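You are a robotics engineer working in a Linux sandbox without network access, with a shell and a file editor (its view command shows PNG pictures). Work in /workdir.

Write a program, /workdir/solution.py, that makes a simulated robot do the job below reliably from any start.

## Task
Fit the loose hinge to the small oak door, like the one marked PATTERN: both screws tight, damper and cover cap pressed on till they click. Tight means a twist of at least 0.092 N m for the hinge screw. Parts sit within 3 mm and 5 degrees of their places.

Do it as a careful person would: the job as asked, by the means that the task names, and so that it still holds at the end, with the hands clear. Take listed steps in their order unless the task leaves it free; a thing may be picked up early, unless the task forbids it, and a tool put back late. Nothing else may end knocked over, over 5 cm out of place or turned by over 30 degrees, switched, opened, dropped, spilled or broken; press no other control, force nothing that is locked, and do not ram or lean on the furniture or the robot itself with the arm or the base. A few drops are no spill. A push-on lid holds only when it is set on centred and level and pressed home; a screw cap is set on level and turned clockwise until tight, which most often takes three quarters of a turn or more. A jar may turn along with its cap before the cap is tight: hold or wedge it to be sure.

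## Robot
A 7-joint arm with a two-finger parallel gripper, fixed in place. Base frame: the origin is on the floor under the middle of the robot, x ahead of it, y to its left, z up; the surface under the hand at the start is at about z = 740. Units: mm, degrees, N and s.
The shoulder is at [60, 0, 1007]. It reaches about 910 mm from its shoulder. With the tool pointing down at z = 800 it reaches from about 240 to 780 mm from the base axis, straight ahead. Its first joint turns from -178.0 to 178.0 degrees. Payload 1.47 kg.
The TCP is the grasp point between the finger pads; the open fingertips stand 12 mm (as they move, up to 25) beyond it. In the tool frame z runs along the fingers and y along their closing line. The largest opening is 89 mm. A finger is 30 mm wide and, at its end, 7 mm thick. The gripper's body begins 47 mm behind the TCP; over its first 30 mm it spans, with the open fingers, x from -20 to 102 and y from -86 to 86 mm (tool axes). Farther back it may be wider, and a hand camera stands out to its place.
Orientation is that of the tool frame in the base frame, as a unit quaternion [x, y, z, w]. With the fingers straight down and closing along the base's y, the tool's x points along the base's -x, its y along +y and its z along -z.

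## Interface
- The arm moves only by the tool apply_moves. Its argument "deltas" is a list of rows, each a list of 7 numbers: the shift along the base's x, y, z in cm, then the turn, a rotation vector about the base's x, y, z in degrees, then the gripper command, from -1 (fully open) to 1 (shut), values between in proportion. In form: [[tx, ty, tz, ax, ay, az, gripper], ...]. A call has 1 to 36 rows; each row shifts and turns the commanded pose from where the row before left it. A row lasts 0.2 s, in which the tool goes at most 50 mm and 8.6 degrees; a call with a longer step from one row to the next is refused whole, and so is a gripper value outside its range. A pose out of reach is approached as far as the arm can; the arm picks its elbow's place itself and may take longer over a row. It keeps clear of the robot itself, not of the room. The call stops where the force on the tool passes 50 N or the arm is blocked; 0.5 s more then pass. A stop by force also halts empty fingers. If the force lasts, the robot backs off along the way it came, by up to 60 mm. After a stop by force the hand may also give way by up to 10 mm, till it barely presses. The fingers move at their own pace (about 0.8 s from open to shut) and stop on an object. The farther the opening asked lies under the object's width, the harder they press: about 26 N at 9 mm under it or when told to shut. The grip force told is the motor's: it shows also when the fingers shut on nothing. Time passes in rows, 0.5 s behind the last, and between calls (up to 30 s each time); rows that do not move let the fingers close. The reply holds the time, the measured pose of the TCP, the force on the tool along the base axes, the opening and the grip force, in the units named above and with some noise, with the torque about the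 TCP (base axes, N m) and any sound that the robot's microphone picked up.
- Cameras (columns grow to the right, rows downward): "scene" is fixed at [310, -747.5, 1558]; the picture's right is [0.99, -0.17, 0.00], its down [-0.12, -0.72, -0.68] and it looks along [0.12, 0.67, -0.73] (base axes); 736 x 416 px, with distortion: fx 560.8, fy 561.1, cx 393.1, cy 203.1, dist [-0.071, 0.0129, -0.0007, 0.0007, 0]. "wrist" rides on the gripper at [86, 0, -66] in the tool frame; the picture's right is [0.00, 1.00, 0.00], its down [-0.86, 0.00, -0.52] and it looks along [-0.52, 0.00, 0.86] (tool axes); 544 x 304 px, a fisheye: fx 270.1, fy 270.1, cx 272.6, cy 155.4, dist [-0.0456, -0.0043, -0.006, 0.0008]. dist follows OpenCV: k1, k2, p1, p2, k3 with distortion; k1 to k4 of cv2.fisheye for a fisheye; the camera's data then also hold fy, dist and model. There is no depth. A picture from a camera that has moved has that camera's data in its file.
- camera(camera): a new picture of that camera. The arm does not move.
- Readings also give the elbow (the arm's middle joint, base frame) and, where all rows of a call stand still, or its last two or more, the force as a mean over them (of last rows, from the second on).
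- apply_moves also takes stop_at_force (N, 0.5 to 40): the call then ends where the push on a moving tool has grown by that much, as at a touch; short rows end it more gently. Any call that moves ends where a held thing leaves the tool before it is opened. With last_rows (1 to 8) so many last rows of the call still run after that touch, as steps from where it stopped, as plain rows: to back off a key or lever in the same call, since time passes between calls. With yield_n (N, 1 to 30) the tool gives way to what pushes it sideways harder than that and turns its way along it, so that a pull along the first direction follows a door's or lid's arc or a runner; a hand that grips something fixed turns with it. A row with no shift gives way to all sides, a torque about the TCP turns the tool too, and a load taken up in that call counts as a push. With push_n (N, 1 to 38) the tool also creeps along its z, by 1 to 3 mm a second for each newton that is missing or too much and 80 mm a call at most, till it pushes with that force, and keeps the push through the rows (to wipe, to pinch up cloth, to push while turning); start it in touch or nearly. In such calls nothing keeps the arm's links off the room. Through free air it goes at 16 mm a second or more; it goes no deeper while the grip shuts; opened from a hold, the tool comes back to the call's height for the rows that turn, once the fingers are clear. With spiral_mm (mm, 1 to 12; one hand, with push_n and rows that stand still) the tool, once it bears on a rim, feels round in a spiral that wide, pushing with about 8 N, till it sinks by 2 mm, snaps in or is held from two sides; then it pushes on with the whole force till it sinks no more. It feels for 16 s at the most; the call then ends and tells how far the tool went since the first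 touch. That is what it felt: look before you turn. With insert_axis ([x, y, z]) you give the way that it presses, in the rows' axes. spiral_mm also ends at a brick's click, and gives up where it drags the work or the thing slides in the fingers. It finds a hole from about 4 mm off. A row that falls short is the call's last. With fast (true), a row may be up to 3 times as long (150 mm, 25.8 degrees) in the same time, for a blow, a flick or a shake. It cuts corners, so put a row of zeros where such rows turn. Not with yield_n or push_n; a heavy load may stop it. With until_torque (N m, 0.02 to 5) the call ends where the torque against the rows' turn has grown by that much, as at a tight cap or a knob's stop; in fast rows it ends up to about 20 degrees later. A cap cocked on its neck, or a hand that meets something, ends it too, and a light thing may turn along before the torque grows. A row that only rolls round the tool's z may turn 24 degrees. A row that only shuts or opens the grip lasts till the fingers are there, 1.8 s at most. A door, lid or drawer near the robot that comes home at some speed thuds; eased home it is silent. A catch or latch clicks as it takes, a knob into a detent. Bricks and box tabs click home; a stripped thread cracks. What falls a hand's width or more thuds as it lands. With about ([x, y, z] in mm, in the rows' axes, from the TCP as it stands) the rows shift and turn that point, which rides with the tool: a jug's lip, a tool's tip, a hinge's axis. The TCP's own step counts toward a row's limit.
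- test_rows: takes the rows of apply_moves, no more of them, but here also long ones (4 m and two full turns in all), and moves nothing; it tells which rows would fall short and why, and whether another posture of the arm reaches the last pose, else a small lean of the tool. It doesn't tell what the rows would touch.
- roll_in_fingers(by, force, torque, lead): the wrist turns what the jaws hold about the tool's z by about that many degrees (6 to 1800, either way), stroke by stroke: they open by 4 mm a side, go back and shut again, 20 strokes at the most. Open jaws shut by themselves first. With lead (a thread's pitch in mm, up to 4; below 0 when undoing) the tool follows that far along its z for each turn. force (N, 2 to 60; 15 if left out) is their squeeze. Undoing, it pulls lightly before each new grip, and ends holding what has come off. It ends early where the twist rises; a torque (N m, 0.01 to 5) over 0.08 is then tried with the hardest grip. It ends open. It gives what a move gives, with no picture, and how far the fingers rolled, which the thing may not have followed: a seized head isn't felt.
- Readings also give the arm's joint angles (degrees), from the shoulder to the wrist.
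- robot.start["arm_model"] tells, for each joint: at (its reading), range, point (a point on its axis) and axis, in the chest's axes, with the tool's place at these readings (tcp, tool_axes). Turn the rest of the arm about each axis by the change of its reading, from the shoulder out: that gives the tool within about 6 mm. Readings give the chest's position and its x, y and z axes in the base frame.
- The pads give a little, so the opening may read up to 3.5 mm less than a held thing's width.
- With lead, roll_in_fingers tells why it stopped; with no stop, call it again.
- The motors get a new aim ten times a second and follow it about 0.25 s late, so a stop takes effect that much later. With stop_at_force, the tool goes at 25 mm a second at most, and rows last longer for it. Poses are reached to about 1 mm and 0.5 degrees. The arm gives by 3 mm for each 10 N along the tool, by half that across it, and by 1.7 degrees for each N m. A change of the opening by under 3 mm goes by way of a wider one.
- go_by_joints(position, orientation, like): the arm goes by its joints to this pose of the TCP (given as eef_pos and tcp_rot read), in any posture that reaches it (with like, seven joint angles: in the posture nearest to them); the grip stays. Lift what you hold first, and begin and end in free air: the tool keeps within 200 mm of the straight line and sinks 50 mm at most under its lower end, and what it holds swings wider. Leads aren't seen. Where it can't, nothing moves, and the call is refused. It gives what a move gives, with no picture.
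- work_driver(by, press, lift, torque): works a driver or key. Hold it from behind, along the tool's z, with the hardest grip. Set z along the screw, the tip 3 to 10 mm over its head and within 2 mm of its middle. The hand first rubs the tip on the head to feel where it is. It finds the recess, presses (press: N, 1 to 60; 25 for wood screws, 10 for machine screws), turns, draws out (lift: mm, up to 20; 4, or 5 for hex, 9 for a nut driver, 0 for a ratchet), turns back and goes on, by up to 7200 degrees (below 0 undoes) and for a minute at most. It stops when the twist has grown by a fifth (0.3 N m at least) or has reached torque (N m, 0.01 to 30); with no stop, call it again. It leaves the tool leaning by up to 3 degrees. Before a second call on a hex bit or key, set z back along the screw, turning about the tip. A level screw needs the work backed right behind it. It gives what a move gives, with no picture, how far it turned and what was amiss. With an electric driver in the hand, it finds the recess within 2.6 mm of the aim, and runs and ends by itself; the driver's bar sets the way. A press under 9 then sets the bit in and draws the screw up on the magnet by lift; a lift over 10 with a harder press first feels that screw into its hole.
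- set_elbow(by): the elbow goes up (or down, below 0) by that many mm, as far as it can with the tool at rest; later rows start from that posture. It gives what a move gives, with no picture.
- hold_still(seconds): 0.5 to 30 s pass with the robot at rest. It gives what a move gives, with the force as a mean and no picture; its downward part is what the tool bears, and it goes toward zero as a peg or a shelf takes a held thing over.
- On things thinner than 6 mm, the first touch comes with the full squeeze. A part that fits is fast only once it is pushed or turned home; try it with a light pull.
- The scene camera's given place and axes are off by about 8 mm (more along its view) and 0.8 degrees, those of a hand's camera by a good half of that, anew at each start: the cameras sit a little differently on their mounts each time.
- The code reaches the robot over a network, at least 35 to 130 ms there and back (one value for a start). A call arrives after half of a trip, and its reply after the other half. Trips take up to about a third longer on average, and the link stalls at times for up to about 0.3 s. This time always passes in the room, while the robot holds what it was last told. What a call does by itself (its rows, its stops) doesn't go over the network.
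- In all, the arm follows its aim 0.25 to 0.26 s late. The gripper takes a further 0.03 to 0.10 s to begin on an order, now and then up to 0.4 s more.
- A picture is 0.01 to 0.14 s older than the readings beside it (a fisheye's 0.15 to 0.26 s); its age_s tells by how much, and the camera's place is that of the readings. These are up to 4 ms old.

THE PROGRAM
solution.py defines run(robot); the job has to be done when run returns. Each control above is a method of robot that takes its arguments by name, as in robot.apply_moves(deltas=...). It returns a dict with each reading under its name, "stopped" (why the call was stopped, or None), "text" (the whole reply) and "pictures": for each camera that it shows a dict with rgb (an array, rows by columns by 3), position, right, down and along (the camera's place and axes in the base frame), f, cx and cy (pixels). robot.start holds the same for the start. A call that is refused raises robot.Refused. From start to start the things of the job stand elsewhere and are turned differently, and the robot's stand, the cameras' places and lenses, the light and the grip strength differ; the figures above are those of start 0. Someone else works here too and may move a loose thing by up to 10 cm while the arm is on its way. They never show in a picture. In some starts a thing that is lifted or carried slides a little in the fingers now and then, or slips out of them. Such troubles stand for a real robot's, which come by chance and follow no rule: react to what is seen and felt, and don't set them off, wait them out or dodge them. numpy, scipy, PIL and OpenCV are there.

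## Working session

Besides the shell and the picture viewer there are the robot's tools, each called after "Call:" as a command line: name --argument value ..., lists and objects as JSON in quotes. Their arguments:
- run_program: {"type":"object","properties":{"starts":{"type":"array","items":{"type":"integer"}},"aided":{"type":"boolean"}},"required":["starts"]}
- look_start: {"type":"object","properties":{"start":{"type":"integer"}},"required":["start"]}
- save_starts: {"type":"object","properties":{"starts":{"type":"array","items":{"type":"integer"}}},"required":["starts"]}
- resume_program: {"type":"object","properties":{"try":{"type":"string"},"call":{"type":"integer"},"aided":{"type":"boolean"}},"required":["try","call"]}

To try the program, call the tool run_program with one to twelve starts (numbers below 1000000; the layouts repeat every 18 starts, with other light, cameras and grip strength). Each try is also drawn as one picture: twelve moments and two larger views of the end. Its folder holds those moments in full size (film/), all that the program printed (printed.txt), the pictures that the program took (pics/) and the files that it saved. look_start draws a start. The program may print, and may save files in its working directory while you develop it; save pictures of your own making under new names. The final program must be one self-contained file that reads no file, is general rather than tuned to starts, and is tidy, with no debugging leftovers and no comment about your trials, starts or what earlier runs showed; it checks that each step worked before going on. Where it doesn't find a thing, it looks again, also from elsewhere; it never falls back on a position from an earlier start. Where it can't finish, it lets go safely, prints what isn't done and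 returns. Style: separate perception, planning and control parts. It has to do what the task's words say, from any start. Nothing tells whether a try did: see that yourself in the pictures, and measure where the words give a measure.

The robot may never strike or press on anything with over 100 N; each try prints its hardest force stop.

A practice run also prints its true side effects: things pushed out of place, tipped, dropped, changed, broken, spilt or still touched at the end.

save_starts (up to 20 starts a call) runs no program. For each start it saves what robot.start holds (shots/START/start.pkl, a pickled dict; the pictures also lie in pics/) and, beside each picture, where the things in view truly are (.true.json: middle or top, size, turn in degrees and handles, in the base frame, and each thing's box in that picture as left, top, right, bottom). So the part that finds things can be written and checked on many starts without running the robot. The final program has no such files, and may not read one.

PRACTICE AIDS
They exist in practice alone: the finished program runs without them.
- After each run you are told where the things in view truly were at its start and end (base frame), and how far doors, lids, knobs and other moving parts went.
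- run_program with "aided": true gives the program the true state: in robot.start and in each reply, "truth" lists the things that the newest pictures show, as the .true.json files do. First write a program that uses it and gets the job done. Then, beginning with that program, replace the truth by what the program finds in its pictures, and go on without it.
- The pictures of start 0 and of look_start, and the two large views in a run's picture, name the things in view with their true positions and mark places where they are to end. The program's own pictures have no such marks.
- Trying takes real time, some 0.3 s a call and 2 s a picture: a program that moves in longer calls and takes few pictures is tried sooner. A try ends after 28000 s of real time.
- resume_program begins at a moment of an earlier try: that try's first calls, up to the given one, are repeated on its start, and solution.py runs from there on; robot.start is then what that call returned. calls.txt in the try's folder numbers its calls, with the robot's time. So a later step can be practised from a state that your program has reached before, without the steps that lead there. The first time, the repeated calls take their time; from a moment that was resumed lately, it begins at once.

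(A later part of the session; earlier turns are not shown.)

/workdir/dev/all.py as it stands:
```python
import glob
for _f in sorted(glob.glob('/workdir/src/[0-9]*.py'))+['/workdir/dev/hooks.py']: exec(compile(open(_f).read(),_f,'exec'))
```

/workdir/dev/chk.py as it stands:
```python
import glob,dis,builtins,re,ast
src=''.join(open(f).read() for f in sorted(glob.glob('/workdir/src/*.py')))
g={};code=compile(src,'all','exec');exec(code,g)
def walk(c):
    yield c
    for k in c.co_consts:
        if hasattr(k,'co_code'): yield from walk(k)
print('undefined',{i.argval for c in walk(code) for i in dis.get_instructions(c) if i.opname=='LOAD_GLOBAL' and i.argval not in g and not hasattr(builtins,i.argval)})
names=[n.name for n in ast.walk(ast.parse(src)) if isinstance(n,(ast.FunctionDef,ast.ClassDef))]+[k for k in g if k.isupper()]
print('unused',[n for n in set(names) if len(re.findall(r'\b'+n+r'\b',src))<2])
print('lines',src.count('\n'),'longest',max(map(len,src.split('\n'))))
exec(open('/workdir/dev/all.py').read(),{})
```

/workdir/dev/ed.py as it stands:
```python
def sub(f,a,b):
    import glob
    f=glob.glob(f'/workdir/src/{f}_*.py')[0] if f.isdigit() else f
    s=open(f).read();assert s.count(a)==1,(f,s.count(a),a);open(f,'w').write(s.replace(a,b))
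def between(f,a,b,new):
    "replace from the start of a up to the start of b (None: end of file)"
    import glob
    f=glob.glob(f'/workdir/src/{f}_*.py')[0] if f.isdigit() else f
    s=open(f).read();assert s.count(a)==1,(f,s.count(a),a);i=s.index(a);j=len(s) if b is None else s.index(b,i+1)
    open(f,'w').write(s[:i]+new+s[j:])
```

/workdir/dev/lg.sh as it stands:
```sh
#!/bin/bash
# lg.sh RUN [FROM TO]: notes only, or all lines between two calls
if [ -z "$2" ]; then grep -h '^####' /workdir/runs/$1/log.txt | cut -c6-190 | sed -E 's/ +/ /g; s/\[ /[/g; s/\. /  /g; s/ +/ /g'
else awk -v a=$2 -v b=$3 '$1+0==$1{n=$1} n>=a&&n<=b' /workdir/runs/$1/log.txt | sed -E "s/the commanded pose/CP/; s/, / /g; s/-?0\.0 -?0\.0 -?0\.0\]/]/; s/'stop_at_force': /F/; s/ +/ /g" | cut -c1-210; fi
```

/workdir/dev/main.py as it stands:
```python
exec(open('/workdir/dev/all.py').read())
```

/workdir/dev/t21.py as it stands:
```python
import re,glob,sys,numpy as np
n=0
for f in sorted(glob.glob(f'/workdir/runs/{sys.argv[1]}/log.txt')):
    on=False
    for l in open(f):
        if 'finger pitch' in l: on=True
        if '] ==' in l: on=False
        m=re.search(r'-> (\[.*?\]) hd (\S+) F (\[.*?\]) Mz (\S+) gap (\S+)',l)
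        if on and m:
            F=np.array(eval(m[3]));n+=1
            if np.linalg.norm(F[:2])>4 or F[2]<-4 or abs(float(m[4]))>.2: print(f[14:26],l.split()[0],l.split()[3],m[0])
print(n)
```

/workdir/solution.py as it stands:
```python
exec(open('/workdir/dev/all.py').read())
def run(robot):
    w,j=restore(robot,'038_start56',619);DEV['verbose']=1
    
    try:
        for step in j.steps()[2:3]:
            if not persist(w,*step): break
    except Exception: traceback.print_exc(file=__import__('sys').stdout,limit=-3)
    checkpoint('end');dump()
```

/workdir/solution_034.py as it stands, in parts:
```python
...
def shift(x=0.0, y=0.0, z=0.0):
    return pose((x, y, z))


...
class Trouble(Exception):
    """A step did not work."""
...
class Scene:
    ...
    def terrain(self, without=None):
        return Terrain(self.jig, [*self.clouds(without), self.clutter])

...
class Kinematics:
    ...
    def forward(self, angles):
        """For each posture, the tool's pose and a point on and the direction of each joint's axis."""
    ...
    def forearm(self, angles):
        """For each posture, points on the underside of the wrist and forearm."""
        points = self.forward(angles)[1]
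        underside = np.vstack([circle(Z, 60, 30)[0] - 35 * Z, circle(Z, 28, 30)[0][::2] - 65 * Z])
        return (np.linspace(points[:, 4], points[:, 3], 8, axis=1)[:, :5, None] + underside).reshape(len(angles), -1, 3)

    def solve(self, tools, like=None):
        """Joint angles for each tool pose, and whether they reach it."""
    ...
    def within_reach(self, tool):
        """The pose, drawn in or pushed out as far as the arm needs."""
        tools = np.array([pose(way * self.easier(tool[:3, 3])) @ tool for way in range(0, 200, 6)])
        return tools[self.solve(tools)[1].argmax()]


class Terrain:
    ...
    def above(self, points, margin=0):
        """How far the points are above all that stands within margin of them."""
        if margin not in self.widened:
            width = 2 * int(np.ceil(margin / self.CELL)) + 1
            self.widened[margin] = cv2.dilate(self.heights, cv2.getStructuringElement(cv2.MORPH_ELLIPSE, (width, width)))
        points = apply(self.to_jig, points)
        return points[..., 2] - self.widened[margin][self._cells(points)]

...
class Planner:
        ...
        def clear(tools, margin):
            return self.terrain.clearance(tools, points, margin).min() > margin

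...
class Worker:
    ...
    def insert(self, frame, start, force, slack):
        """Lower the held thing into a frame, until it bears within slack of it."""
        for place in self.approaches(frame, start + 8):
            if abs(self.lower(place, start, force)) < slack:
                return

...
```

```bash
cd /workdir && dev/lg.sh 038_start31 | grep -B9 -A4 "out of reach" | cut -c1-150; grep -n "out of" runs/038_start31/log.txt | cut -c1-330; dev/lg.sh 038_start42 | grep -B12 -A3 "get hold" | cut -c1-150;  dev/lg.sh 038_start41 | grep -B5 -A3 "properly" | cut -c1-150; cp dev/main.py solution.py
```

```text
[159] bites True
[162] finger pitch 0 stroke 112
[180] proud 3.5
[187] proud 2.0
[187] == tighten the screws clock 381.3 real 430
[203] examine screwdriver at [35 -130 93.] 1.65 [22.5 -0.8 -0.4] mid [34.5 -129.9 93 ] true [34.4 -129.4 93 ] yaw 0 tilt 1
[203] grip screwdriver (array([-1.2, 1.2, 139.8, -45 , -10 , -0 ]), 27, 18, 10)
[209] shows screwdriver True 0.77 mid [34.5 -129.9 93 ] true [34.4 -129.4 93 ] yaw 0 tilt 1
While trying to tighten the screws: it slipped out of the fingers.
While trying to tighten the screws: the arm did not get there (out of reach).
[234] examine screwdriver at [33 -129 65.] 1.56 [21.2 -0.9 -0.4] mid [34.4 -129.9 93 ] true [34.4 -129.4 93 ] yaw 0 tilt 1
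[234] grip screwdriver (array([-4.5, 4.5, 137.7, -45 , -40 , -0 ]), 27, 18, 40)
[239] shows screwdriver True 1.06 mid [34.4 -129.9 93 ] true [34.4 -129.4 93 ] yaw 0 tilt 1
[247] shows screwdriver True 0.80 mid [5.9 22.9 134.2] true [5.3 22.5 134 ] yaw 40 tilt 0
208:#### While trying to tighten the screws: it slipped out of the fingers.
212:217 418.8 apply 8 [0.0, 0.0, 325.0, 0.0, 0.0, 0.0]  -> [30.5, -127.9, 250.4] hd -23 F [-0.3, 0.3, -0.1] Mz 0.02 gap 7.9 q [-40, 62, 0, 20, 3, 87, -16] ['out of reach, approached as far as the arm can: row 1 (row 1: the arm is stretched; short by 18.0 mm and 0.0 d']
213:#### While trying to tighten the screws: the arm did not get there (out of reach).
[46] == seat the hinge clock 83.7 real 182
[55] examine hinge at [-189 60 11.] 2.01 [44.2 -14.3 0.2] mid [-189.6 60 10.9] true [-190.3 59.3 11 ] yaw -46 tilt 14
[55] grip hinge (array([-42., 0., 31., 0., 0., -0.]), 18, 16, 0)
[59] shows hinge True 1.22 mid [-189.6 60 10.9] true [-190.3 59.3 11 ] yaw -46 tilt 14
[65] shows hinge True 1.18 mid [-35.5 0.3 59.3] true [-35.3 0.3 59 ] yaw -90 tilt 0
[67] lower hinge 9.1 [-0.08 0.07] 
[69] lower hinge 0.1 [-0.04 -0.13] 
[81] examine hinge at [-36 -0 36.] 1.96 [-0.2 -0.1 0.3] mid [-35.3 -0.1 36.3] true [-36.3 0.3 36 ] yaw -90 tilt 0
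[82] == set the first screw clock 138.0 real 237
[95] examine screw at [55 -238 8.] 1.77 [-3 0 0.] mid [55.1 -237.2 8.3] true [55.6 -236.8 8 ] yaw -116 tilt 0
[95] grip screw (array([-6 , 0 , 18.5, 0 , 0 , -0 ]), 9, 12, -7)
While trying to set the first screw: the fingers did not get hold of the screw.
[118] examine screw at [55 -237 8.] none true [-42.4 -232.7 3 ] yaw -140 tilt 79
[134] cands screw 1.50 [-43 -234 4.] 1.23 [8 152 34.] 0.71 [-151 -133 8.] 0.62 [-348 -394 4.]
[146] examine screw at [-43 -234 4.] 1.19 [-13 80 0.] mid [-42.8 -233.3 3.9] true [-42.4 -232.7 3 ] yaw -140 tilt 79
[87] examine hinge at [-36 -0 37.] 1.95 [-0.1 -0.1 0.3] mid [-35.3 -0.2 36.1] true [-35.3 -0.1 36 ] yaw -90 tilt 0
[88] == set the first screw clock 137.4 real 207
[97] examine screw at [-103 -207 8.] 1.95 [-47.9 0 0 ] mid [-102.2 -206.5 8.3] true [-101.6 -206.7 8 ] yaw -146 tilt 0
[97] grip screw (array([5.8, 1.6, 18.5, 15 , 0 , -0 ]), 9, 12, -10)
[101] shows screw True 0.48 mid [-102.2 -206.5 8.3] true [-101.6 -206.7 8 ] yaw -146 tilt 0
While trying to set the first screw: the screw is no longer held properly.
[121] examine screw at [5 24 38.] none true [-45.3 57.9 15 ] yaw 82 tilt 79
[133] cands screw 1.54 [-46 58 16.] 0.81 [53 228 34.] 0.54 [-349 123 4.]
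[142] examine screw at [-46 58 16.] 1.78 [175.1 80 0 ] mid [-45.2 58.2 15.9] true [-45.3 57.9 15 ] yaw 82 tilt 79
```

Call:
run_program --starts '[43,44,45,46,47,48,49,50,51,52,53,54]' --aided true

```text
start 43: the program ran to its end; ended at 933 s after 524 calls; force stops 0; side effects: none; picture: runs/043_start43/film.png
truly, at the start (base frame, mm): loose cup hinge middle [761.0, 188.0, 751.0], turned 45.0 degrees; clip-on damper middle [449.0, -65.0, 750.0], turned -143.0 degrees; hinge cover cap middle [524.0, 159.0, 746.0], turned -131.0 degrees; orange cross screwdriver middle [589.0, -255.0, 833.0], turned 0.0 degrees
truly, at the end (base frame, mm): loose cup hinge middle [518.0, -125.0, 776.0], turned -90.0 degrees; clip-on damper middle [532.0, -125.0, 795.0], turned -90.0 degrees; hinge cover cap middle [485.0, -125.0, 791.0], turned 90.0 degrees; orange cross screwdriver middle [591.0, -256.0, 833.0], turned 0.0 degrees
While trying to press the cover cap on: it slipped out of the fingers.
The hinge is fitted.

start 44: the program ran to its end; ended at 770 s after 377 calls; force stops 0; side effects: none; picture: runs/043_start44/film.png
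truly, at the start (base frame, mm): loose cup hinge middle [48.0, 646.0, 761.0], turned 170.0 degrees; hinge screw middle [281.0, 437.0, 748.0], turned 180.0 degrees; clip-on damper middle [210.0, 484.0, 750.0], turned 27.0 degrees; hinge cover cap middle [110.0, 496.0, 746.0], turned 173.0 degrees; orange cross screwdriver middle [505.0, 639.0, 833.0], turned 90.0 degrees
truly, at the end (base frame, mm): loose cup hinge middle [374.0, 568.0, 776.0], turned -1.0 degrees; hinge screw middle [351.0, 611.0, 768.0], turned -156.0 degrees; clip-on damper middle [375.0, 582.0, 795.0], turned -1.0 degrees; hinge cover cap middle [374.0, 535.0, 791.0], turned 179.0 degrees; orange cross screwdriver middle [505.0, 642.0, 833.0], turned 90.0 degrees
The hinge is fitted.

start 45: the program ran to its end; ended at 835 s after 438 calls; force stops 0; side effects: none; picture: runs/043_start45/film.png
truly, at the start (base frame, mm): loose cup hinge middle [469.0, -124.0, 751.0], turned -23.0 degrees; hinge screw middle [492.0, -454.0, 748.0], turned -72.0 degrees; hinge screw middle [440.0, -196.0, 748.0], turned 167.0 degrees; clip-on damper middle [456.0, 48.0, 750.0], turned 107.0 degrees; hinge cover cap middle [552.0, 89.0, 746.0], turned 24.0 degrees; orange cross screwdriver middle [639.0, -405.0, 833.0], turned 0.0 degrees; yellow plug middle [612.0, -491.0, 746.0], turned -176.0 degrees; red plug middle [613.0, -550.0, 746.0], turned -135.0 degrees
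truly, at the end (base frame, mm): loose cup hinge middle [568.0, -274.0, 776.0], turned -91.0 degrees; hinge screw middle [611.0, -299.0, 768.0], turned -135.0 degrees; hinge screw middle [611.0, -251.0, 768.0], turned -176.0 degrees; clip-on damper middle [582.0, -274.0, 795.0], turned -91.0 degrees; hinge cover cap middle [535.0, -273.0, 791.0], turned -92.0 degrees; orange cross screwdriver middle [639.0, -405.0, 833.0], turned 0.0 degrees; yellow plug middle [612.0, -491.0, 746.0], turned -176.0 degrees; red plug middle [613.0, -550.0, 746.0], turned -135.0 degrees
While trying to tighten the screws: it slipped out of the fingers.
While trying to tighten the screws: the arm did not get there (out of reach).
While trying to press the cover cap on: it slipped out of the fingers.
The hinge is fitted.

start 46: the program ran to its end; ended at 1170 s after 617 calls; force stops 0; side effects: none; picture: runs/043_start46/film.png
truly, at the start (base frame, mm): loose cup hinge middle [352.0, -51.0, 751.0], turned -33.0 degrees; hinge screw middle [395.0, -155.0, 748.0], turned -116.0 degrees; hinge screw middle [637.0, -317.0, 748.0], turned -38.0 degrees; clip-on damper middle [417.0, 163.0, 750.0], turned -32.0 degrees; hinge cover cap middle [486.0, 184.0, 746.0], turned -177.0 degrees
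truly, at the end (base frame, mm): loose cup hinge middle [518.0, -173.0, 776.0], turned -92.0 degrees; hinge screw middle [560.0, -151.0, 768.0], turned -96.0 degrees; hinge screw middle [561.0, -199.0, 768.0], turned 168.0 degrees; clip-on damper middle [532.0, -174.0, 795.0], turned -92.0 degrees; hinge cover cap middle [485.0, -172.0, 791.0], turned 88.0 degrees
While trying to set the second screw: it slipped out of the fingers.
While trying to set the second screw: it slipped out of the fingers.
While trying to set the second screw: it slipped out of the fingers.
While trying to tighten the screws: it slipped out of the fingers.
The hinge is fitted.

start 47: the program ran to its end; ended at 840 s after 456 calls; force stops 0; side effects: none; picture: runs/043_start47/film.png
truly, at the start (base frame, mm): loose cup hinge middle [641.0, 53.0, 762.0], turned 30.0 degrees; hinge screw middle [561.0, -466.0, 748.0], turned 83.0 degrees; hinge screw middle [451.0, -465.0, 748.0], turned 40.0 degrees; clip-on damper middle [394.0, -200.0, 750.0], turned 167.0 degrees; hinge cover cap middle [401.0, -108.0, 746.0], turned -116.0 degrees; orange cross screwdriver middle [639.0, -405.0, 833.0], turned 0.0 degrees; yellow plug middle [612.0, -491.0, 746.0], turned -176.0 degrees
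truly, at the end (base frame, mm): loose cup hinge middle [568.0, -274.0, 776.0], turned -91.0 degrees; hinge screw middle [610.0, -299.0, 768.0], turned 15.0 degrees; hinge screw middle [611.0, -251.0, 768.0], turned 93.0 degrees; clip-on damper middle [582.0, -274.0, 795.0], turned -91.0 degrees; hinge cover cap middle [535.0, -273.0, 790.0], turned -91.0 degrees; orange cross screwdriver middle [641.0, -405.0, 833.0], turned 0.0 degrees; yellow plug middle [612.0, -491.0, 746.0], turned -176.0 degrees
While trying to seat the hinge: it slipped out of the fingers.
The hinge is fitted.

start 48: the program ran to its end; ended at 730 s after 372 calls; force stops 0; side effects: none; picture: runs/043_start48/film.png
truly, at the start (base frame, mm): loose cup hinge middle [623.0, 222.0, 753.0], turned 28.0 degrees; hinge screw middle [397.0, -189.0, 748.0], turned 120.0 degrees; hinge screw middle [622.0, -306.0, 748.0], turned -173.0 degrees; clip-on damper middle [432.0, 8.0, 750.0], turned 148.0 degrees; hinge cover cap middle [756.0, 160.0, 746.0], turned 14.0 degrees; orange cross screwdriver middle [589.0, -255.0, 833.0], turned 0.0 degrees
truly, at the end (base frame, mm): loose cup hinge middle [518.0, -125.0, 776.0], turned -90.0 degrees; hinge screw middle [561.0, -101.0, 768.0], turned 135.0 degrees; hinge screw middle [561.0, -149.0, 768.0], turned -48.0 degrees; clip-on damper middle [532.0, -125.0, 795.0], turned -91.0 degrees; hinge cover cap middle [485.0, -125.0, 791.0], turned 89.0 degrees; orange cross screwdriver middle [590.0, -256.0, 833.0], turned -1.0 degrees
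The hinge is fitted.

start 49: the program ran to its end; ended at 805 s after 425 calls; force stops 0; side effects: none; picture: runs/043_start49/film.png
truly, at the start (base frame, mm): loose cup hinge middle [631.0, 17.0, 755.0], turned -38.0 degrees; hinge screw middle [454.0, -476.0, 748.0], turned -156.0 degrees; clip-on damper middle [529.0, -11.0, 750.0], turned 73.0 degrees; hinge cover cap middle [417.0, -149.0, 746.0], turned -116.0 degrees; orange cross screwdriver middle [639.0, -455.0, 833.0], turned 0.0 degrees
truly, at the end (base frame, mm): loose cup hinge middle [568.0, -325.0, 776.0], turned -90.0 degrees; hinge screw middle [611.0, -349.0, 768.0], turned -154.0 degrees; hinge screw middle [610.0, -301.0, 768.0], turned -96.0 degrees; clip-on damper middle [582.0, -325.0, 795.0], turned -90.0 degrees; hinge cover cap middle [535.0, -325.0, 791.0], turned -90.0 degrees; orange cross screwdriver middle [640.0, -454.0, 833.0], turned 0.0 degrees
While trying to seat the hinge: it slipped out of the fingers.
While trying to press the cover cap on: it slipped out of the fingers.
The hinge is fitted.

start 50: the program ran to its end; ended at 800 s after 397 calls; force stops 0; side effects: none; picture: runs/043_start50/film.png
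truly, at the start (base frame, mm): loose cup hinge middle [546.0, -472.0, 755.0], turned 169.0 degrees; hinge screw middle [159.0, -527.0, 748.0], turned -144.0 degrees; hinge screw middle [17.0, -559.0, 748.0], turned 167.0 degrees; clip-on damper middle [269.0, -419.0, 750.0], turned 9.0 degrees; hinge cover cap middle [200.0, -356.0, 746.0], turned -88.0 degrees; orange cross screwdriver middle [165.0, -738.0, 833.0], turned -45.0 degrees
truly, at the end (base frame, mm): loose cup hinge middle [208.0, -595.0, 776.0], turned -137.0 degrees; hinge screw middle [220.0, -643.0, 768.0], turned -100.0 degrees; hinge screw middle [254.0, -609.0, 768.0], turned -151.0 degrees; clip-on damper middle [217.0, -605.0, 795.0], turned -137.0 degrees; hinge cover cap middle [185.0, -571.0, 791.0], turned 43.0 degrees; orange cross screwdriver middle [166.0, -741.0, 833.0], turned -45.0 degrees
The hinge is fitted.

start 51: the program ran to its end; ended at 760 s after 390 calls; force stops 0; side effects: none; picture: runs/043_start51/film.png
truly, at the start (base frame, mm): loose cup hinge middle [703.0, 130.0, 751.0], turned -116.0 degrees; hinge screw middle [603.0, -425.0, 748.0], turned 60.0 degrees; hinge screw middle [465.0, -314.0, 748.0], turned -110.0 degrees; clip-on damper middle [441.0, -60.0, 750.0], turned 106.0 degrees; hinge cover cap middle [660.0, 7.0, 746.0], turned 137.0 degrees
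truly, at the end (base frame, mm): loose cup hinge middle [666.0, -287.0, 776.0], turned -46.0 degrees; hinge screw middle [714.0, -275.0, 768.0], turned 76.0 degrees; hinge screw middle [680.0, -241.0, 768.0], turned -52.0 degrees; clip-on damper middle [676.0, -278.0, 795.0], turned -46.0 degrees; hinge cover cap middle [642.0, -310.0, 791.0], turned -46.0 degrees
While trying to tighten the screws: it slipped out of the fingers.
While trying to tighten the screws: the arm did not get there (out of reach).
The hinge is fitted.

start 52: the program ran to its end; ended at 718 s after 362 calls; force stops 0; side effects: none; picture: runs/043_start52/film.png
truly, at the start (base frame, mm): loose cup hinge middle [404.0, 147.0, 751.0], turned -64.0 degrees; hinge screw middle [416.0, -209.0, 748.0], turned 72.0 degrees; hinge screw middle [746.0, -62.0, 748.0], turned -86.0 degrees; clip-on damper middle [517.0, 302.0, 750.0], turned 180.0 degrees; hinge cover cap middle [698.0, 357.0, 746.0], turned -85.0 degrees; orange cross screwdriver middle [589.0, -155.0, 833.0], turned 0.0 degrees; yellow plug middle [562.0, -241.0, 746.0], turned -176.0 degrees; red plug middle [563.0, -300.0, 746.0], turned -135.0 degrees
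truly, at the end (base frame, mm): loose cup hinge middle [518.0, -25.0, 776.0], turned -90.0 degrees; clip-on damper middle [532.0, -25.0, 795.0], turned -90.0 degrees; hinge cover cap middle [485.0, -24.0, 791.0], turned -90.0 degrees; orange cross screwdriver middle [590.0, -156.0, 833.0], turned 0.0 degrees; yellow plug middle [562.0, -241.0, 746.0], turned -176.0 degrees; red plug middle [563.0, -300.0, 746.0], turned -135.0 degrees
The hinge is fitted.

start 53: the program ran to its end; ended at 732 s after 363 calls; force stops 0; side effects: none; picture: runs/043_start53/film.png
truly, at the start (base frame, mm): loose cup hinge middle [794.0, 131.0, 751.0], turned 122.0 degrees; hinge screw middle [435.0, -378.0, 748.0], turned -118.0 degrees; hinge screw middle [462.0, -380.0, 748.0], turned 162.0 degrees; clip-on damper middle [465.0, 101.0, 750.0], turned -150.0 degrees; hinge cover cap middle [509.0, 207.0, 746.0], turned -30.0 degrees; orange cross screwdriver middle [589.0, -305.0, 833.0], turned 0.0 degrees
truly, at the end (base frame, mm): loose cup hinge middle [518.0, -174.0, 776.0], turned -91.0 degrees; clip-on damper middle [532.0, -175.0, 795.0], turned -90.0 degrees; hinge cover cap middle [485.0, -174.0, 791.0], turned 89.0 degrees; orange cross screwdriver middle [590.0, -304.0, 833.0], turned 0.0 degrees
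The hinge is fitted.

start 54: the program ran to its end; ended at 1036 s after 559 calls; force stops 0; side effects: none; picture: runs/043_start54/film.png
truly, at the start (base frame, mm): loose cup hinge middle [778.0, 46.0, 752.0], turned 144.0 degrees; hinge screw middle [442.0, -249.0, 748.0], turned -101.0 degrees; hinge screw middle [452.0, -327.0, 748.0], turned 121.0 degrees; clip-on damper middle [378.0, -204.0, 750.0], turned 170.0 degrees; hinge cover cap middle [430.0, -141.0, 746.0], turned 5.0 degrees
truly, at the end (base frame, mm): loose cup hinge middle [568.0, -323.0, 776.0], turned -92.0 degrees; hinge screw middle [611.0, -301.0, 768.0], turned -78.0 degrees; hinge screw middle [610.0, -349.0, 768.0], turned 86.0 degrees; clip-on damper middle [582.0, -324.0, 795.0], turned -92.0 degrees; hinge cover cap middle [535.0, -322.0, 790.0], turned -92.0 degrees
While trying to put the screwdriver back: it slipped out of the fingers.
The hinge is fitted.
```

```bash
cd /workdir && cp solution_034.py solution.py; python3 dev/t21.py '043_*'; python3 - <<'EOT'
import sys; sys.path.insert(0,'dev')
from ed import *
between('33','        def clear(tools, margin):','        raise Trouble("there is no clear way','''        def rises_clear(tool, top):
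            clearance = self.terrain.clearance([tool, *between(tool, top, 10)], points, 0)
            return clearance[1:].min() >= min(0, clearance[0] - 0.1)

        for rise in range(0, 400, 25):
            level = min(start[2, 3], end[2, 3]) + rise
            tops = [tool if tool[2, 3] >= level else self.kinematics.within_reach(shift(z=level - tool[2, 3]) @ tool)
                    for tool in (start, end)]
            postures = np.linspace(self.kinematics.solve(tops[:1], angles)[0][0], self.kinematics.solve(tops[1:])[0][0], 40)
            swing = [tops[0], *self.kinematics.forward(postures[2:-2])[0], tops[1]]
            if (self.terrain.clearance(swing, points, 12).min() > 12 and all(map(rises_clear, (start, end), tops))
                    and self.terrain.above(self.kinematics.forearm(postures), 12).min() > 0):
                return swing, postures[-1]
''')
EOT
python3 dev/chk.py; for s in 43 44 45 46 47 48 49 50 51 52 53 54; do echo -n "$s: "; dev/lg.sh 043_start$s | grep -E "proud|lower|hold " | awk '{printf "%s ", ($2=="proud")?"P"$3:($2=="hold")?"H":substr($3,1,1) (($3=="cover")?$5:$4)}'; echo; done | cut -c1-420; cp dev/main.py solution.py
```

```text
558
undefined set()
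unused []
lines 1823 longest 137
43: h10.4 h-0.1 s0.6 P3.6 P1.5 s0.6 P3.9 P1.5 s5.3 s7.2 s7.2 s7.2 s7.2 H s0.9 s1.4 s-0.3 s-0.8 s2.1 s0.9 s0.2 s-0.5 s-1.0 s-1.0 d-0.0 d13.9 d4.8 c5.4 c1.7 
44: h-0.2 s0.7 P3.5 P2.3 s0.6 P3.4 P1.9 s3.6 s2.5 s2.2 s1.6 s1.0 s0.7 s0.1 s3.4 s2.4 s1.9 s1.6 s1.5 s0.7 s0.4 d0.2 c0.2 
45: H h-0.8 s0.8 P4.2 P1.6 s0.7 P3.9 P1.4 s2.8 s1.6 s1.2 s0.8 s0.4 s3.7 s3.5 s1.9 s1.6 s1.1 s0.5 d-0.4 c-0.4 
46: h2.6 h12.1 h2.7 h12.8 h12.9 H h-0.2 s0.9 P4.0 P1.6 s-0.2 s-0.7 s0.2 P4.3 P1.9 s0.9 s3.1 s1.8 s1.6 s3.8 s6.0 s5.1 s6.2 s5.0 s2.9 s10.2 s10.2 s10.2 s10.2 s10.2 H s2.4 s1.3 s3.7 s0.9 s3.2 s2.0 s3.3 s2.9 s2.7 d3.6 c0.2 
47: h18.4 h8.7 h7.7 h8.1 h8.3 h0.0 s0.7 P3.9 P1.8 s0.2 P3.9 P1.6 s10.0 s10.0 s9.8 s9.7 s9.7 H s2.5 s3.5 s6.4 s6.3 s6.2 s6.1 s6.8 s6.3 s6.0 s6.1 s5.8 s5.2 s4.9 s9.2 s9.4 s9.4 s9.4 s8.9 H s1.4 s0.6 s0.4 s1.4 s1.0 s1.0 d-0.1 c3.0 
48: h0.7 s0.5 P4.1 P1.8 s2.5 s0.4 P4.1 P1.7 s2.6 s1.3 s0.9 s0.2 s0.5 s3.1 s1.2 s0.7 s0.2 s-0.3 s-0.2 d-0.0 c-0.5 
49: h-0.3 s0.8 P3.9 P1.7 s0.7 P3.5 P1.6 s2.9 s1.7 s1.1 s0.7 s1.4 s3.0 s2.0 s4.5 s4.1 s3.7 s8.0 s4.8 s4.8 d-0.2 c28.3 c28.2 c28.2 c28.1 c28.3 c2.1 
50: h-0.8 s0.5 P3.0 P1.2 s0.7 P3.3 P2.6 s3.6 s2.2 s2.8 s1.3 s0.5 s0.3 s4.3 s2.9 s2.1 s2.0 s1.5 s1.0 s0.5 s0.7 s0.2 d0.1 d0.3 c0.5 
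51: h-0.3 s0.2 P3.6 P1.4 s0.5 P4.0 P1.5 s3.2 s1.9 s1.4 s2.3 s1.1 s3.3 s2.3 s1.6 s5.2 s4.0 s5.7 d0.2 c-0.1 
52: h0.3 s0.7 P3.3 P1.9 s0.8 P3.5 P1.9 s2.6 s2.5 s1.5 s1.0 s0.4 s-0.1 s3.3 s2.4 s1.7 s1.2 s0.8 s0.1 s0.1 d-0.4 c-0.4 
53: h-0.4 s0.6 P4.0 P1.5 s1.8 s-0.1 P3.7 P2.2 s2.8 s1.4 s0.9 s1.0 s-0.3 s3.2 s2.1 s1.3 s1.0 s0.4 s0.3 s-0.3 d0.2 c0.3 
54: h6.0 h9.0 h-0.2 s0.7 P3.7 P1.1 s-0.8 P3.9 P1.5 s2.7 s1.5 s0.9 s0.4 s-0.4 s3.3 s2.0 s4.2 s3.8 s3.3 s6.0 s6.3 H s-0.5 s54.1 s53.9 s54.1 s53.9 s53.9 H s50.3 s50.3 s50.3 s50.2 s50.1 s44.4 s49.8 s44.0 s44.1 s44.0 s2.5 s2.9 s1.3 d0.2 c2.3 
```

Call:
run_program --starts '[55,57,58,59,60,61,62,63,64,65,66,74]' --aided true

```text
start 55: the program ran to its end; ended at 814 s after 412 calls; force stops 0; side effects: none; picture: runs/044_start55/film.png
truly, at the start (base frame, mm): loose cup hinge middle [502.0, 500.0, 762.0], turned -85.0 degrees; hinge screw middle [614.0, 143.0, 748.0], turned -26.0 degrees; hinge screw middle [696.0, 10.0, 748.0], turned -110.0 degrees; clip-on damper middle [523.0, 163.0, 750.0], turned 126.0 degrees; hinge cover cap middle [413.0, 383.0, 746.0], turned -48.0 degrees
truly, at the end (base frame, mm): loose cup hinge middle [666.0, 208.0, 776.0], turned -46.0 degrees; clip-on damper middle [676.0, 217.0, 795.0], turned -46.0 degrees; hinge cover cap middle [642.0, 184.0, 791.0], turned 134.0 degrees
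The hinge is fitted.

start 57: the program ran to its end; ended at 2051 s after 1151 calls; force stops 0; side effects: none; picture: runs/044_start57/film.png
truly, at the start (base frame, mm): loose cup hinge middle [435.0, 267.0, 751.0], turned -104.0 degrees; hinge screw middle [642.0, 261.0, 748.0], turned -17.0 degrees; hinge screw middle [723.0, 194.0, 748.0], turned -67.0 degrees; clip-on damper middle [266.0, 617.0, 750.0], turned -149.0 degrees; hinge cover cap middle [566.0, 266.0, 746.0], turned 137.0 degrees
truly, at the end (base frame, mm): loose cup hinge middle [676.0, 368.0, 776.0], turned 1.0 degrees; clip-on damper middle [675.0, 382.0, 795.0], turned 1.0 degrees; hinge cover cap middle [676.0, 335.0, 791.0], turned 1.0 degrees
While trying to seat the hinge: it slipped out of the fingers.
While trying to set the first screw: it slipped out of the fingers.
While trying to tighten the screws: the screwdriver does not go into place.
While trying to tighten the screws: the screwdriver does not go into place.
While trying to tighten the screws: the screwdriver does not go into place.
While trying to tighten the screws: the screwdriver does not go into place.
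The hinge is fitted.

start 58: the program ran to its end; ended at 781 s after 393 calls; force stops 0; side effects: none; picture: runs/044_start58/film.png
truly, at the start (base frame, mm): loose cup hinge middle [569.0, -128.0, 754.0], turned -9.0 degrees; hinge screw middle [480.0, -367.0, 748.0], turned 34.0 degrees; hinge screw middle [455.0, -589.0, 748.0], turned -38.0 degrees; clip-on damper middle [471.0, -433.0, 750.0], turned 8.0 degrees; hinge cover cap middle [473.0, -306.0, 746.0], turned -176.0 degrees
truly, at the end (base frame, mm): loose cup hinge middle [568.0, -373.0, 776.0], turned -92.0 degrees; clip-on damper middle [582.0, -374.0, 795.0], turned -92.0 degrees; hinge cover cap middle [535.0, -372.0, 791.0], turned -92.0 degrees
The hinge is fitted.

start 59: the program ran to its end; ended at 731 s after 364 calls; force stops 0; side effects: none; picture: runs/044_start59/film.png
truly, at the start (base frame, mm): loose cup hinge middle [382.0, 490.0, 754.0], turned 46.0 degrees; hinge screw middle [693.0, 42.0, 748.0], turned 160.0 degrees; hinge screw middle [696.0, 85.0, 748.0], turned -101.0 degrees; clip-on damper middle [531.0, 180.0, 750.0], turned 17.0 degrees; hinge cover cap middle [428.0, 267.0, 746.0], turned -159.0 degrees; orange cross screwdriver middle [738.0, 236.0, 833.0], turned 45.0 degrees
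truly, at the end (base frame, mm): loose cup hinge middle [595.0, 279.0, 776.0], turned -46.0 degrees; hinge screw middle [643.0, 291.0, 768.0], turned 168.0 degrees; hinge screw middle [609.0, 325.0, 768.0], turned -71.0 degrees; clip-on damper middle [605.0, 288.0, 795.0], turned -46.0 degrees; hinge cover cap middle [571.0, 256.0, 791.0], turned -46.0 degrees; orange cross screwdriver middle [738.0, 236.0, 833.0], turned 45.0 degrees
The hinge is fitted.

start 60: the program ran to its end; ended at 749 s after 368 calls; force stops 0; side effects: none; picture: runs/044_start60/film.png
truly, at the start (base frame, mm): loose cup hinge middle [364.0, 334.0, 751.0], turned -46.0 degrees; hinge screw middle [610.0, 38.0, 748.0], turned -116.0 degrees; clip-on damper middle [475.0, 643.0, 750.0], turned -69.0 degrees; hinge cover cap middle [311.0, 441.0, 746.0], turned 155.0 degrees; orange cross screwdriver middle [589.0, 145.0, 833.0], turned 0.0 degrees; red plug middle [563.0, 0.0, 746.0], turned -135.0 degrees; yellow plug middle [562.0, 59.0, 746.0], turned -176.0 degrees; red link lead middle [505.0, -112.0, 743.0]; red plug middle [566.0, -224.0, 746.0], turned 143.0 degrees
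truly, at the end (base frame, mm): loose cup hinge middle [518.0, 275.0, 776.0], turned -91.0 degrees; clip-on damper middle [532.0, 275.0, 795.0], turned -90.0 degrees; hinge cover cap middle [485.0, 276.0, 791.0], turned 90.0 degrees; orange cross screwdriver middle [589.0, 144.0, 833.0], turned 0.0 degrees; red plug middle [563.0, 0.0, 746.0], turned -135.0 degrees; yellow plug middle [562.0, 59.0, 746.0], turned -176.0 degrees; red link lead middle [505.0, -112.0, 743.0]; red plug middle [566.0, -224.0, 746.0], turned 143.0 degrees
The hinge is fitted.

start 61: the program ran to its end; ended at 1165 s after 635 calls; force stops 0; side effects: none; picture: runs/044_start61/film.png
truly, at the start (base frame, mm): loose cup hinge middle [761.0, 188.0, 751.0], turned 45.0 degrees; clip-on damper middle [449.0, -65.0, 750.0], turned -143.0 degrees; hinge cover cap middle [524.0, 159.0, 746.0], turned -131.0 degrees; orange cross screwdriver middle [589.0, -255.0, 833.0], turned 0.0 degrees; yellow plug middle [562.0, -341.0, 746.0], turned -176.0 degrees; red plug middle [563.0, -400.0, 746.0], turned -135.0 degrees
truly, at the end (base frame, mm): loose cup hinge middle [518.0, -125.0, 776.0], turned -90.0 degrees; clip-on damper middle [532.0, -125.0, 794.0], turned -92.0 degrees; hinge cover cap middle [485.0, -125.0, 791.0], turned 90.0 degrees; orange cross screwdriver middle [590.0, -255.0, 833.0], turned 0.0 degrees; yellow plug middle [562.0, -341.0, 746.0], turned -176.0 degrees; red plug middle [563.0, -400.0, 746.0], turned -135.0 degrees
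While trying to seat the hinge: it slipped out of the fingers.
While trying to tighten the screws: the screwdriver slid back into its stand.
While trying to tighten the screws: the screwdriver slid back into its stand.
The hinge is fitted.

start 62: the program ran to its end; ended at 776 s after 379 calls; force stops 0; side effects: none; picture: runs/044_start62/film.png
truly, at the start (base frame, mm): loose cup hinge middle [48.0, 646.0, 761.0], turned 170.0 degrees; hinge screw middle [281.0, 437.0, 748.0], turned 180.0 degrees; hinge screw middle [581.0, 426.0, 748.0], turned -157.0 degrees; clip-on damper middle [210.0, 484.0, 750.0], turned 27.0 degrees; hinge cover cap middle [110.0, 496.0, 746.0], turned 173.0 degrees
truly, at the end (base frame, mm): loose cup hinge middle [373.0, 568.0, 776.0], turned -2.0 degrees; hinge screw middle [351.0, 611.0, 768.0], turned -159.0 degrees; hinge screw middle [399.0, 611.0, 768.0], turned 171.0 degrees; clip-on damper middle [374.0, 582.0, 795.0], turned -2.0 degrees; hinge cover cap middle [372.0, 535.0, 791.0], turned 178.0 degrees
The hinge is fitted.

start 63: the program ran to its end; ended at 913 s after 480 calls; force stops 0; side effects: none; picture: runs/044_start63/film.png
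truly, at the start (base frame, mm): loose cup hinge middle [469.0, -124.0, 751.0], turned -23.0 degrees; hinge screw middle [492.0, -454.0, 748.0], turned -72.0 degrees; hinge screw middle [440.0, -196.0, 748.0], turned 167.0 degrees; clip-on damper middle [456.0, 48.0, 750.0], turned 107.0 degrees; hinge cover cap middle [552.0, 89.0, 746.0], turned 24.0 degrees
truly, at the end (base frame, mm): loose cup hinge middle [568.0, -273.0, 776.0], turned -92.0 degrees; clip-on damper middle [582.0, -274.0, 795.0], turned -92.0 degrees; hinge cover cap middle [535.0, -272.0, 791.0], turned 88.0 degrees
While trying to set the second screw: the screw is no longer where it was.
The hinge is fitted.

start 64: the program ran to its end; ended at 5739 s after 4751 calls; force stops 0; side effects: none; picture: runs/044_start64/film.png
truly, at the start (base frame, mm): loose cup hinge middle [352.0, -51.0, 751.0], turned -33.0 degrees; hinge screw middle [395.0, -155.0, 748.0], turned -116.0 degrees; hinge screw middle [637.0, -317.0, 748.0], turned -38.0 degrees; clip-on damper middle [417.0, 163.0, 750.0], turned -32.0 degrees; hinge cover cap middle [486.0, 184.0, 746.0], turned -177.0 degrees
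truly, at the end (base frame, mm): loose cup hinge middle [518.0, -175.0, 776.0], turned -90.0 degrees; hinge screw middle [560.0, -151.0, 770.0], turned -88.0 degrees; hinge screw middle [561.0, -199.0, 779.0], turned 20.0 degrees; clip-on damper middle [417.0, 163.0, 750.0], turned -32.0 degrees; hinge cover cap middle [486.0, 184.0, 746.0], turned -177.0 degrees
While trying to set the second screw: it slipped out of the fingers.
While trying to set the second screw: the screw was not found.
While trying to set the second screw: the screw is no longer where it was.
While trying to set the second screw: it slipped out of the fingers.
While trying to set the second screw: the fingers did not get hold of the screw.
While trying to set the second screw: the screw was not found.
While trying to set the second screw: it slipped out of the fingers.
While trying to set the second screw: the screw is no longer where it was.
While trying to set the second screw: the screw is no longer where it was.
While trying to set the second screw: the screw is no longer where it was.
While trying to set the second screw: the fingers did not get hold of the screw.
While trying to set the second screw: the fingers did not get hold of the screw.
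While trying to set the second screw: the screw cannot be gripped where it is.
While trying to set the second screw: the screw cannot be gripped where it is.
While trying to set the second screw: the screw cannot be gripped where it is.
Not done: set the second screw, tighten the screws, put the screwdriver back, measure the fixed hinge, press the damper on, press the cover cap on.

start 65: the program ran to its end; ended at 798 s after 378 calls; force stops 0; side effects: none; picture: runs/044_start65/film.png
truly, at the start (base frame, mm): loose cup hinge middle [641.0, 53.0, 762.0], turned 30.0 degrees; hinge screw middle [561.0, -466.0, 748.0], turned 83.0 degrees; hinge screw middle [451.0, -465.0, 748.0], turned 40.0 degrees; clip-on damper middle [394.0, -200.0, 750.0], turned 167.0 degrees; hinge cover cap middle [401.0, -108.0, 746.0], turned -116.0 degrees; orange cross screwdriver middle [639.0, -405.0, 833.0], turned 0.0 degrees
truly, at the end (base frame, mm): loose cup hinge middle [568.0, -273.0, 776.0], turned -92.0 degrees; hinge screw middle [611.0, -299.0, 768.0], turned 48.0 degrees; hinge screw middle [611.0, -251.0, 768.0], turned 77.0 degrees; clip-on damper middle [582.0, -274.0, 795.0], turned -92.0 degrees; hinge cover cap middle [535.0, -272.0, 791.0], turned 88.0 degrees
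The hinge is fitted.

start 66: the program ran to its end; ended at 781 s after 385 calls; force stops 0; side effects: none; picture: runs/044_start66/film.png
truly, at the start (base frame, mm): loose cup hinge middle [623.0, 222.0, 753.0], turned 28.0 degrees; hinge screw middle [397.0, -189.0, 748.0], turned 120.0 degrees; hinge screw middle [622.0, -306.0, 748.0], turned -173.0 degrees; clip-on damper middle [432.0, 8.0, 750.0], turned 148.0 degrees; hinge cover cap middle [756.0, 160.0, 746.0], turned 14.0 degrees; orange cross screwdriver middle [589.0, -255.0, 833.0], turned 0.0 degrees; yellow plug middle [562.0, -341.0, 746.0], turned -176.0 degrees; red plug middle [563.0, -400.0, 746.0], turned -135.0 degrees; red link lead middle [505.0, -512.0, 743.0]
truly, at the end (base frame, mm): loose cup hinge middle [518.0, -123.0, 776.0], turned -92.0 degrees; hinge screw middle [561.0, -149.0, 768.0], turned -138.0 degrees; clip-on damper middle [532.0, -124.0, 795.0], turned -92.0 degrees; hinge cover cap middle [485.0, -122.0, 791.0], turned 88.0 degrees; orange cross screwdriver middle [591.0, -256.0, 833.0], turned 0.0 degrees; yellow plug middle [562.0, -341.0, 746.0], turned -176.0 degrees; red plug middle [563.0, -400.0, 746.0], turned -135.0 degrees; red link lead middle [505.0, -512.0, 743.0]
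The hinge is fitted.

start 74: the program ran to its end; ended at 994 s after 511 calls; force stops 0; side effects: none; picture: runs/044_start74/film.png
truly, at the start (base frame, mm): loose cup hinge middle [690.0, 367.0, 762.0], turned -65.0 degrees; hinge screw middle [716.0, -67.0, 743.0], turned -15.0 degrees; clip-on damper middle [480.0, 366.0, 750.0], turned -15.0 degrees; hinge cover cap middle [556.0, 391.0, 746.0], turned -169.0 degrees; orange cross screwdriver middle [639.0, -105.0, 833.0], turned 0.0 degrees
truly, at the end (base frame, mm): loose cup hinge middle [568.0, 27.0, 776.0], turned -92.0 degrees; clip-on damper middle [582.0, 26.0, 795.0], turned -92.0 degrees; hinge cover cap middle [535.0, 28.0, 791.0], turned 88.0 degrees; orange cross screwdriver middle [639.0, -106.0, 833.0], turned 0.0 degrees
While trying to seat the hinge: it slipped out of the fingers.
The hinge is fitted.
```

```bash
cd /workdir && cp solution_034.py solution.py; dev/lg.sh 044_start64 | awk '/set the second screw clock/{p=1} p' | grep -v "grip screw None" | cut -c1-140 | head -60
```

```text
[133] == set the second screw clock 262.5 real 316
[147] examine screw at [83 -143 8.] 2.14 [6 0 0.] mid [82.5 -142.2 8.3] true [83 -141.4 8 ] yaw -38 tilt 0
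[147] grip screw (array([10.3, -0.3, 13 , -36 , 0 , -12 ]), 9, 6, 71)
[153] shows screw True 0.64 mid [82.5 -142.2 8.3] true [83 -141.4 8 ] yaw -38 tilt 0
[161] lower screw -0.0 [0.19 0.06] 
[174] examine screw at [104 -122 8.] 1.94 [3 0 0.] mid [102.9 -122.5 8.3] true [104 -121.4 8 ] yaw -10 tilt 0
[174] grip screw (array([5.2, -3 , 18.5, -30 , 0 , -0 ]), 9, 12, -10)
[180] shows screw True 0.73 mid [102.9 -122.5 8.3] true [104 -121.4 8 ] yaw -10 tilt 0
While trying to set the second screw: it slipped out of the fingers.
[197] examine screw at [6 -24 38.] none true [6.9 -23.4 39 ] yaw 20 tilt 0
[209] cands screw 0.71 [-39 242 16.] 0.56 [-61 333 4.] 0.39 [257 415 4.]
[220] examine screw at [-39 242 16.] none true [5.9 24.6 30 ] yaw -88 tilt 0
[229] examine screw at [-61 333 4.] none true [5.9 24.6 30 ] yaw -88 tilt 0
[259] cands screw 1.03 [-0 160 34.] 0.55 [53 229 34.] 0.40 [466 413 4.]
[269] examine screw at [-0 160 34.] none true [5.9 24.6 30 ] yaw -88 tilt 0
[280] examine screw at [53 229 34.] none true [5.9 24.6 30 ] yaw -88 tilt 0
[289] examine screw at [466 413 4.] none true [5.9 24.6 30 ] yaw -88 tilt 0
[319] cands screw 0.79 [9 153 34.] 0.76 [-4 194 34.]
[331] examine screw at [9 153 34.] none true [5.9 24.6 30 ] yaw -88 tilt 0
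[342] examine screw at [-4 194 34.] none true [5.9 24.6 30 ] yaw -88 tilt 0
While trying to set the second screw: the screw was not found.
[353] examine screw at [6 -24 38.] none true [6.9 -23.4 39 ] yaw 20 tilt 0
[365] cands screw 1.77 [-129 383 4.]
[376] examine screw at [-129 383 4.] none true [5.9 24.6 30 ] yaw -88 tilt 0
[407] cands screw 0.46 [466 -107 4.] 0.46 [10 -271 4.] 0.29 [186 -350 4.]
[416] examine screw at [466 -107 4.] none true [6.9 -23.4 39 ] yaw 20 tilt 0
[429] examine screw at [10 -271 4.] 1.05 [0 0 180.] mid [25.5 -267.7 8.3] true [6.9 -23.4 39 ] yaw 20 tilt 0
[441] examine screw at [186 -350 4.] none true [6.9 -23.4 39 ] yaw 20 tilt 0
[472] cands screw 0.55 [20 -276 4.] 0.36 [41 -83 4.]
[485] examine screw at [21 -276 4.] 1.17 [-170 80 0.] mid [28.1 -265.8 3.9] true [6.9 -23.4 39 ] yaw 20 tilt 0
[500] examine screw at [41 -83 4.] none true [6.9 -23.4 39 ] yaw 20 tilt 0
[500] grip screw (array([-23 , 0 , -12.7, 180 , 80 , -0 ]), 9, 12, 42)
[506] shows screw False 0.10 mid [28.1 -265.8 3.9] true [6.9 -23.4 39 ] yaw 20 tilt 0
[518] examine screw at [28 -266 4.] 1.08 [6 0 0.] mid [24.8 -270.8 8.3] true [6.9 -23.4 39 ] yaw 20 tilt 0
[534] cands screw 0.76 [26 -268 4.]
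[544] examine screw at [25 -268 4.] 0.99 [0 0 0.] mid [26.3 -270.3 8.3] true [6.9 -23.4 39 ] yaw 20 tilt 0
[575] cands screw 0.58 [35 -83 4.] 0.30 [-259 421 4.]
[589] examine screw at [35 -83 4.] none true [6.9 -23.4 39 ] yaw 20 tilt 0
[598] examine screw at [-259 421 4.] none true [5.9 24.6 30 ] yaw -88 tilt 0
[628] cands screw 0.73 [35 -84 4.] 0.46 [24 -263 4.] 0.35 [-96 -48 4.] 0.27 [-354 -205 4.]
[642] examine screw at [35 -84 4.] none true [6.9 -23.4 39 ] yaw 20 tilt 0
[655] examine screw at [24 -263 4.] 1.22 [-6 0 0.] mid [26.2 -268.9 8.3] true [6.9 -23.4 39 ] yaw 20 tilt 0
[668] examine screw at [-96 -48 4.] none true [6.9 -23.4 39 ] yaw 20 tilt 0
[677] examine screw at [-354 -205 4.] none true [6.9 -23.4 39 ] yaw 20 tilt 0
While trying to set the second screw: the screw is no longer where it was.
[690] examine screw at [26 -269 8.] 1.08 [-6 0 0.] mid [26 -267.2 8.3] true [6.9 -23.4 39 ] yaw 20 tilt 0
[702] cands screw 1.85 [16 257 34.] 0.78 [5 220 39.] 0.51 [-353 -296 4.]
[713] examine screw at [15 257 34.] none true [5.9 24.6 30 ] yaw -88 tilt 0
[722] examine screw at [5 220 39.] none true [5.9 24.6 30 ] yaw -88 tilt 0
[752] cands screw 0.75 [-8 193 34.] 0.44 [84 -194 4.] 0.37 [464 406 4.] 0.36 [465 309 4.]
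[762] examine screw at [-8 193 34.] none true [5.9 24.6 30 ] yaw -88 tilt 0
[777] examine screw at [84 -194 4.] none true [6.9 -23.4 39 ] yaw 20 tilt 0
[788] examine screw at [464 406 4.] none true [5.9 24.6 30 ] yaw -88 tilt 0
[797] examine screw at [465 309 4.] none true [5.9 24.6 30 ] yaw -88 tilt 0
[827] cands screw 0.78 [-0 209 34.]
[839] examine screw at [-0 209 34.] none true [5.9 24.6 30 ] yaw -88 tilt 0
[839] grip screw (array([-1.4, -0.4, 20.7, 15 , 10 , -0 ]), 9, 12, 10)
While trying to set the second screw: it slipped out of the fingers.
[858] examine screw at [26 -267 8.] 1.05 [-6 0 0.] mid [25.5 -267.6 8.3] true [6.9 -23.4 39 ] yaw 20 tilt 0
[870] cands screw 1.65 [-4 -22 34.] 0.68 [6 223 39.] 0.62 [26 -268 4.] 0.43 [-353 -299 4.]
```

```bash
cd /workdir && cat > dev/sq.sh <<'EOT'
#!/bin/bash
/workdir/dev/lg.sh $1 | grep -E "proud|lower|hold |tight$|While|finger" | awk '{printf "%s ", ($1=="While")?"\n!":($2=="tight")?"T":($2=="finger")?"F"$4"/"$6:($2=="proud")?"P"$3:($2=="hold")?"H":(($3=="cover")?$5:$4)}'; echo
EOT
chmod +x dev/sq.sh; dev/sq.sh 044_start57; dev/lg.sh 044_start57 | grep -E "grip screwdriver|hold screwdriver" | cut -c1-140
```

```text
! 0.4 
! 3.1 1.1 1.1 F0/82 P3.8 P2.1 3.0 0.6 F15/68 P4.9 P3.3 3.2 2.1 2.0 4.7 8.7 5.9 5.9 T 9.7 9.7 9.9 9.6 9.8 H -0.7 -1.8 3.0 2.6 2.6 6.9 6.9 9.8 6.9 8.0 7.8 7.6 7.7 7.9 7.7 7.7 7.7 H -3.8 -3.9 -3.8 -3.7 -3.9 -3.7 -3.8 -3.9 -3.7 -3.9 -3.7 -3.6 -1.0 3.4 3.5 3.7 3.8 3.8 4.2 4.2 4.3 9.3 7.3 7.1 7.7 7.6 7.5 7.5 7.5 7.6 7.5 7.5 
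! 54.9 54.8 54.8 54.8 54.9 H 52.4 52.5 52.4 52.5 52.4 52.5 52.6 52.7 52.7 52.5 52.6 52.3 H 52.8 52.9 53.0 52.9 52.9 52.9 52.8 52.7 53.2 52.8 52.8 53.0 53.0 52.6 52.9 52.8 53.0 53.1 52.9 53.1 52.9 53.1 53.1 53.0 52.8 
! 52.9 53.0 52.8 53.2 52.9 H 56.2 56.4 56.5 56.4 56.4 56.4 56.3 56.6 56.4 56.5 56.3 56.4 H 53.4 53.2 53.8 53.3 55.7 55.8 56.0 56.0 55.8 56.0 55.9 55.6 55.9 55.8 55.8 55.7 55.8 55.7 56.0 56.0 55.8 55.7 55.9 55.8 55.9 
! 55.8 55.9 55.7 56.0 55.6 H 56.0 56.0 56.3 56.3 56.1 56.0 56.1 56.1 56.2 56.0 56.2 55.7 H 53.2 53.4 53.3 53.0 53.3 53.2 53.3 53.2 53.1 53.4 53.2 53.4 53.5 53.3 53.4 53.2 53.3 53.3 53.4 53.3 53.3 53.2 53.5 53.2 52.9 
! 0.5 3.1 2.8 4.0 4.9 3.5 3.9 T 3.3 1.5 1.6 
[291] grip screwdriver (array([0 , 7.1, 137.1, -90 , -45 , 0 ]), 27, 18, 45)
[349] hold screwdriver change [0.5 -7.7 -6.1 -0 0 -3 ] mid [6.9 93.3 135.8] true [3.8 92.8 136.2] yaw 55 tilt 0
[412] hold screwdriver change [-0.5 -0.6 -11.2 -0 0 0 ] mid [5.4 92.6 130.3] true [-0.2 93.8 131.2] yaw 55 tilt 4
[536] grip screwdriver None
[536] grip screwdriver (array([-17.8, 0 , 151.2, -0 , -50 , -0 ]), 27, 18, -38)
[565] hold screwdriver change [-9.1 0.5 -1.3 -0 3 -0 ] mid [4.6 95.9 141 ] true [7.8 87.8 141.2] yaw 0 tilt 4
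[607] hold screwdriver change [-2.3 0.5 0.7 -0 1 -0 ] mid [6.3 92.1 143.7] true [8.8 82.8 144.2] yaw 0 tilt 7
[706] hold screwdriver change [0.6 0.5 0.5 0 0 -0 ] mid [6 91.9 141.7] true [7.8 83.8 141.2] yaw 0 tilt 7
[748] hold screwdriver change [0.2 0 -2.9 0 0 0 ] mid [6.1 92.3 139.2] true [7.8 83.8 139.2] yaw 0 tilt 7
[848] hold screwdriver change [1 0.5 -6.4 0 0 -0 ] mid [7.3 92.3 135.7] true [7.8 84.8 136.2] yaw 0 tilt 6
[890] hold screwdriver change [-0.2 -0.5 -5.8 0 0 -0 ] mid [6.6 90.8 137.5] true [7.8 84.8 138.2] yaw 0 tilt 5
[984] grip screwdriver None
[984] grip screwdriver (array([-17.8, 0 , 151.2, -0 , -50 , -0 ]), 27, 18, -38)
[1010] grip screwdriver (array([0 , 7.1, 137.1, -90 , -45 , 0 ]), 27, 18, 45)
```

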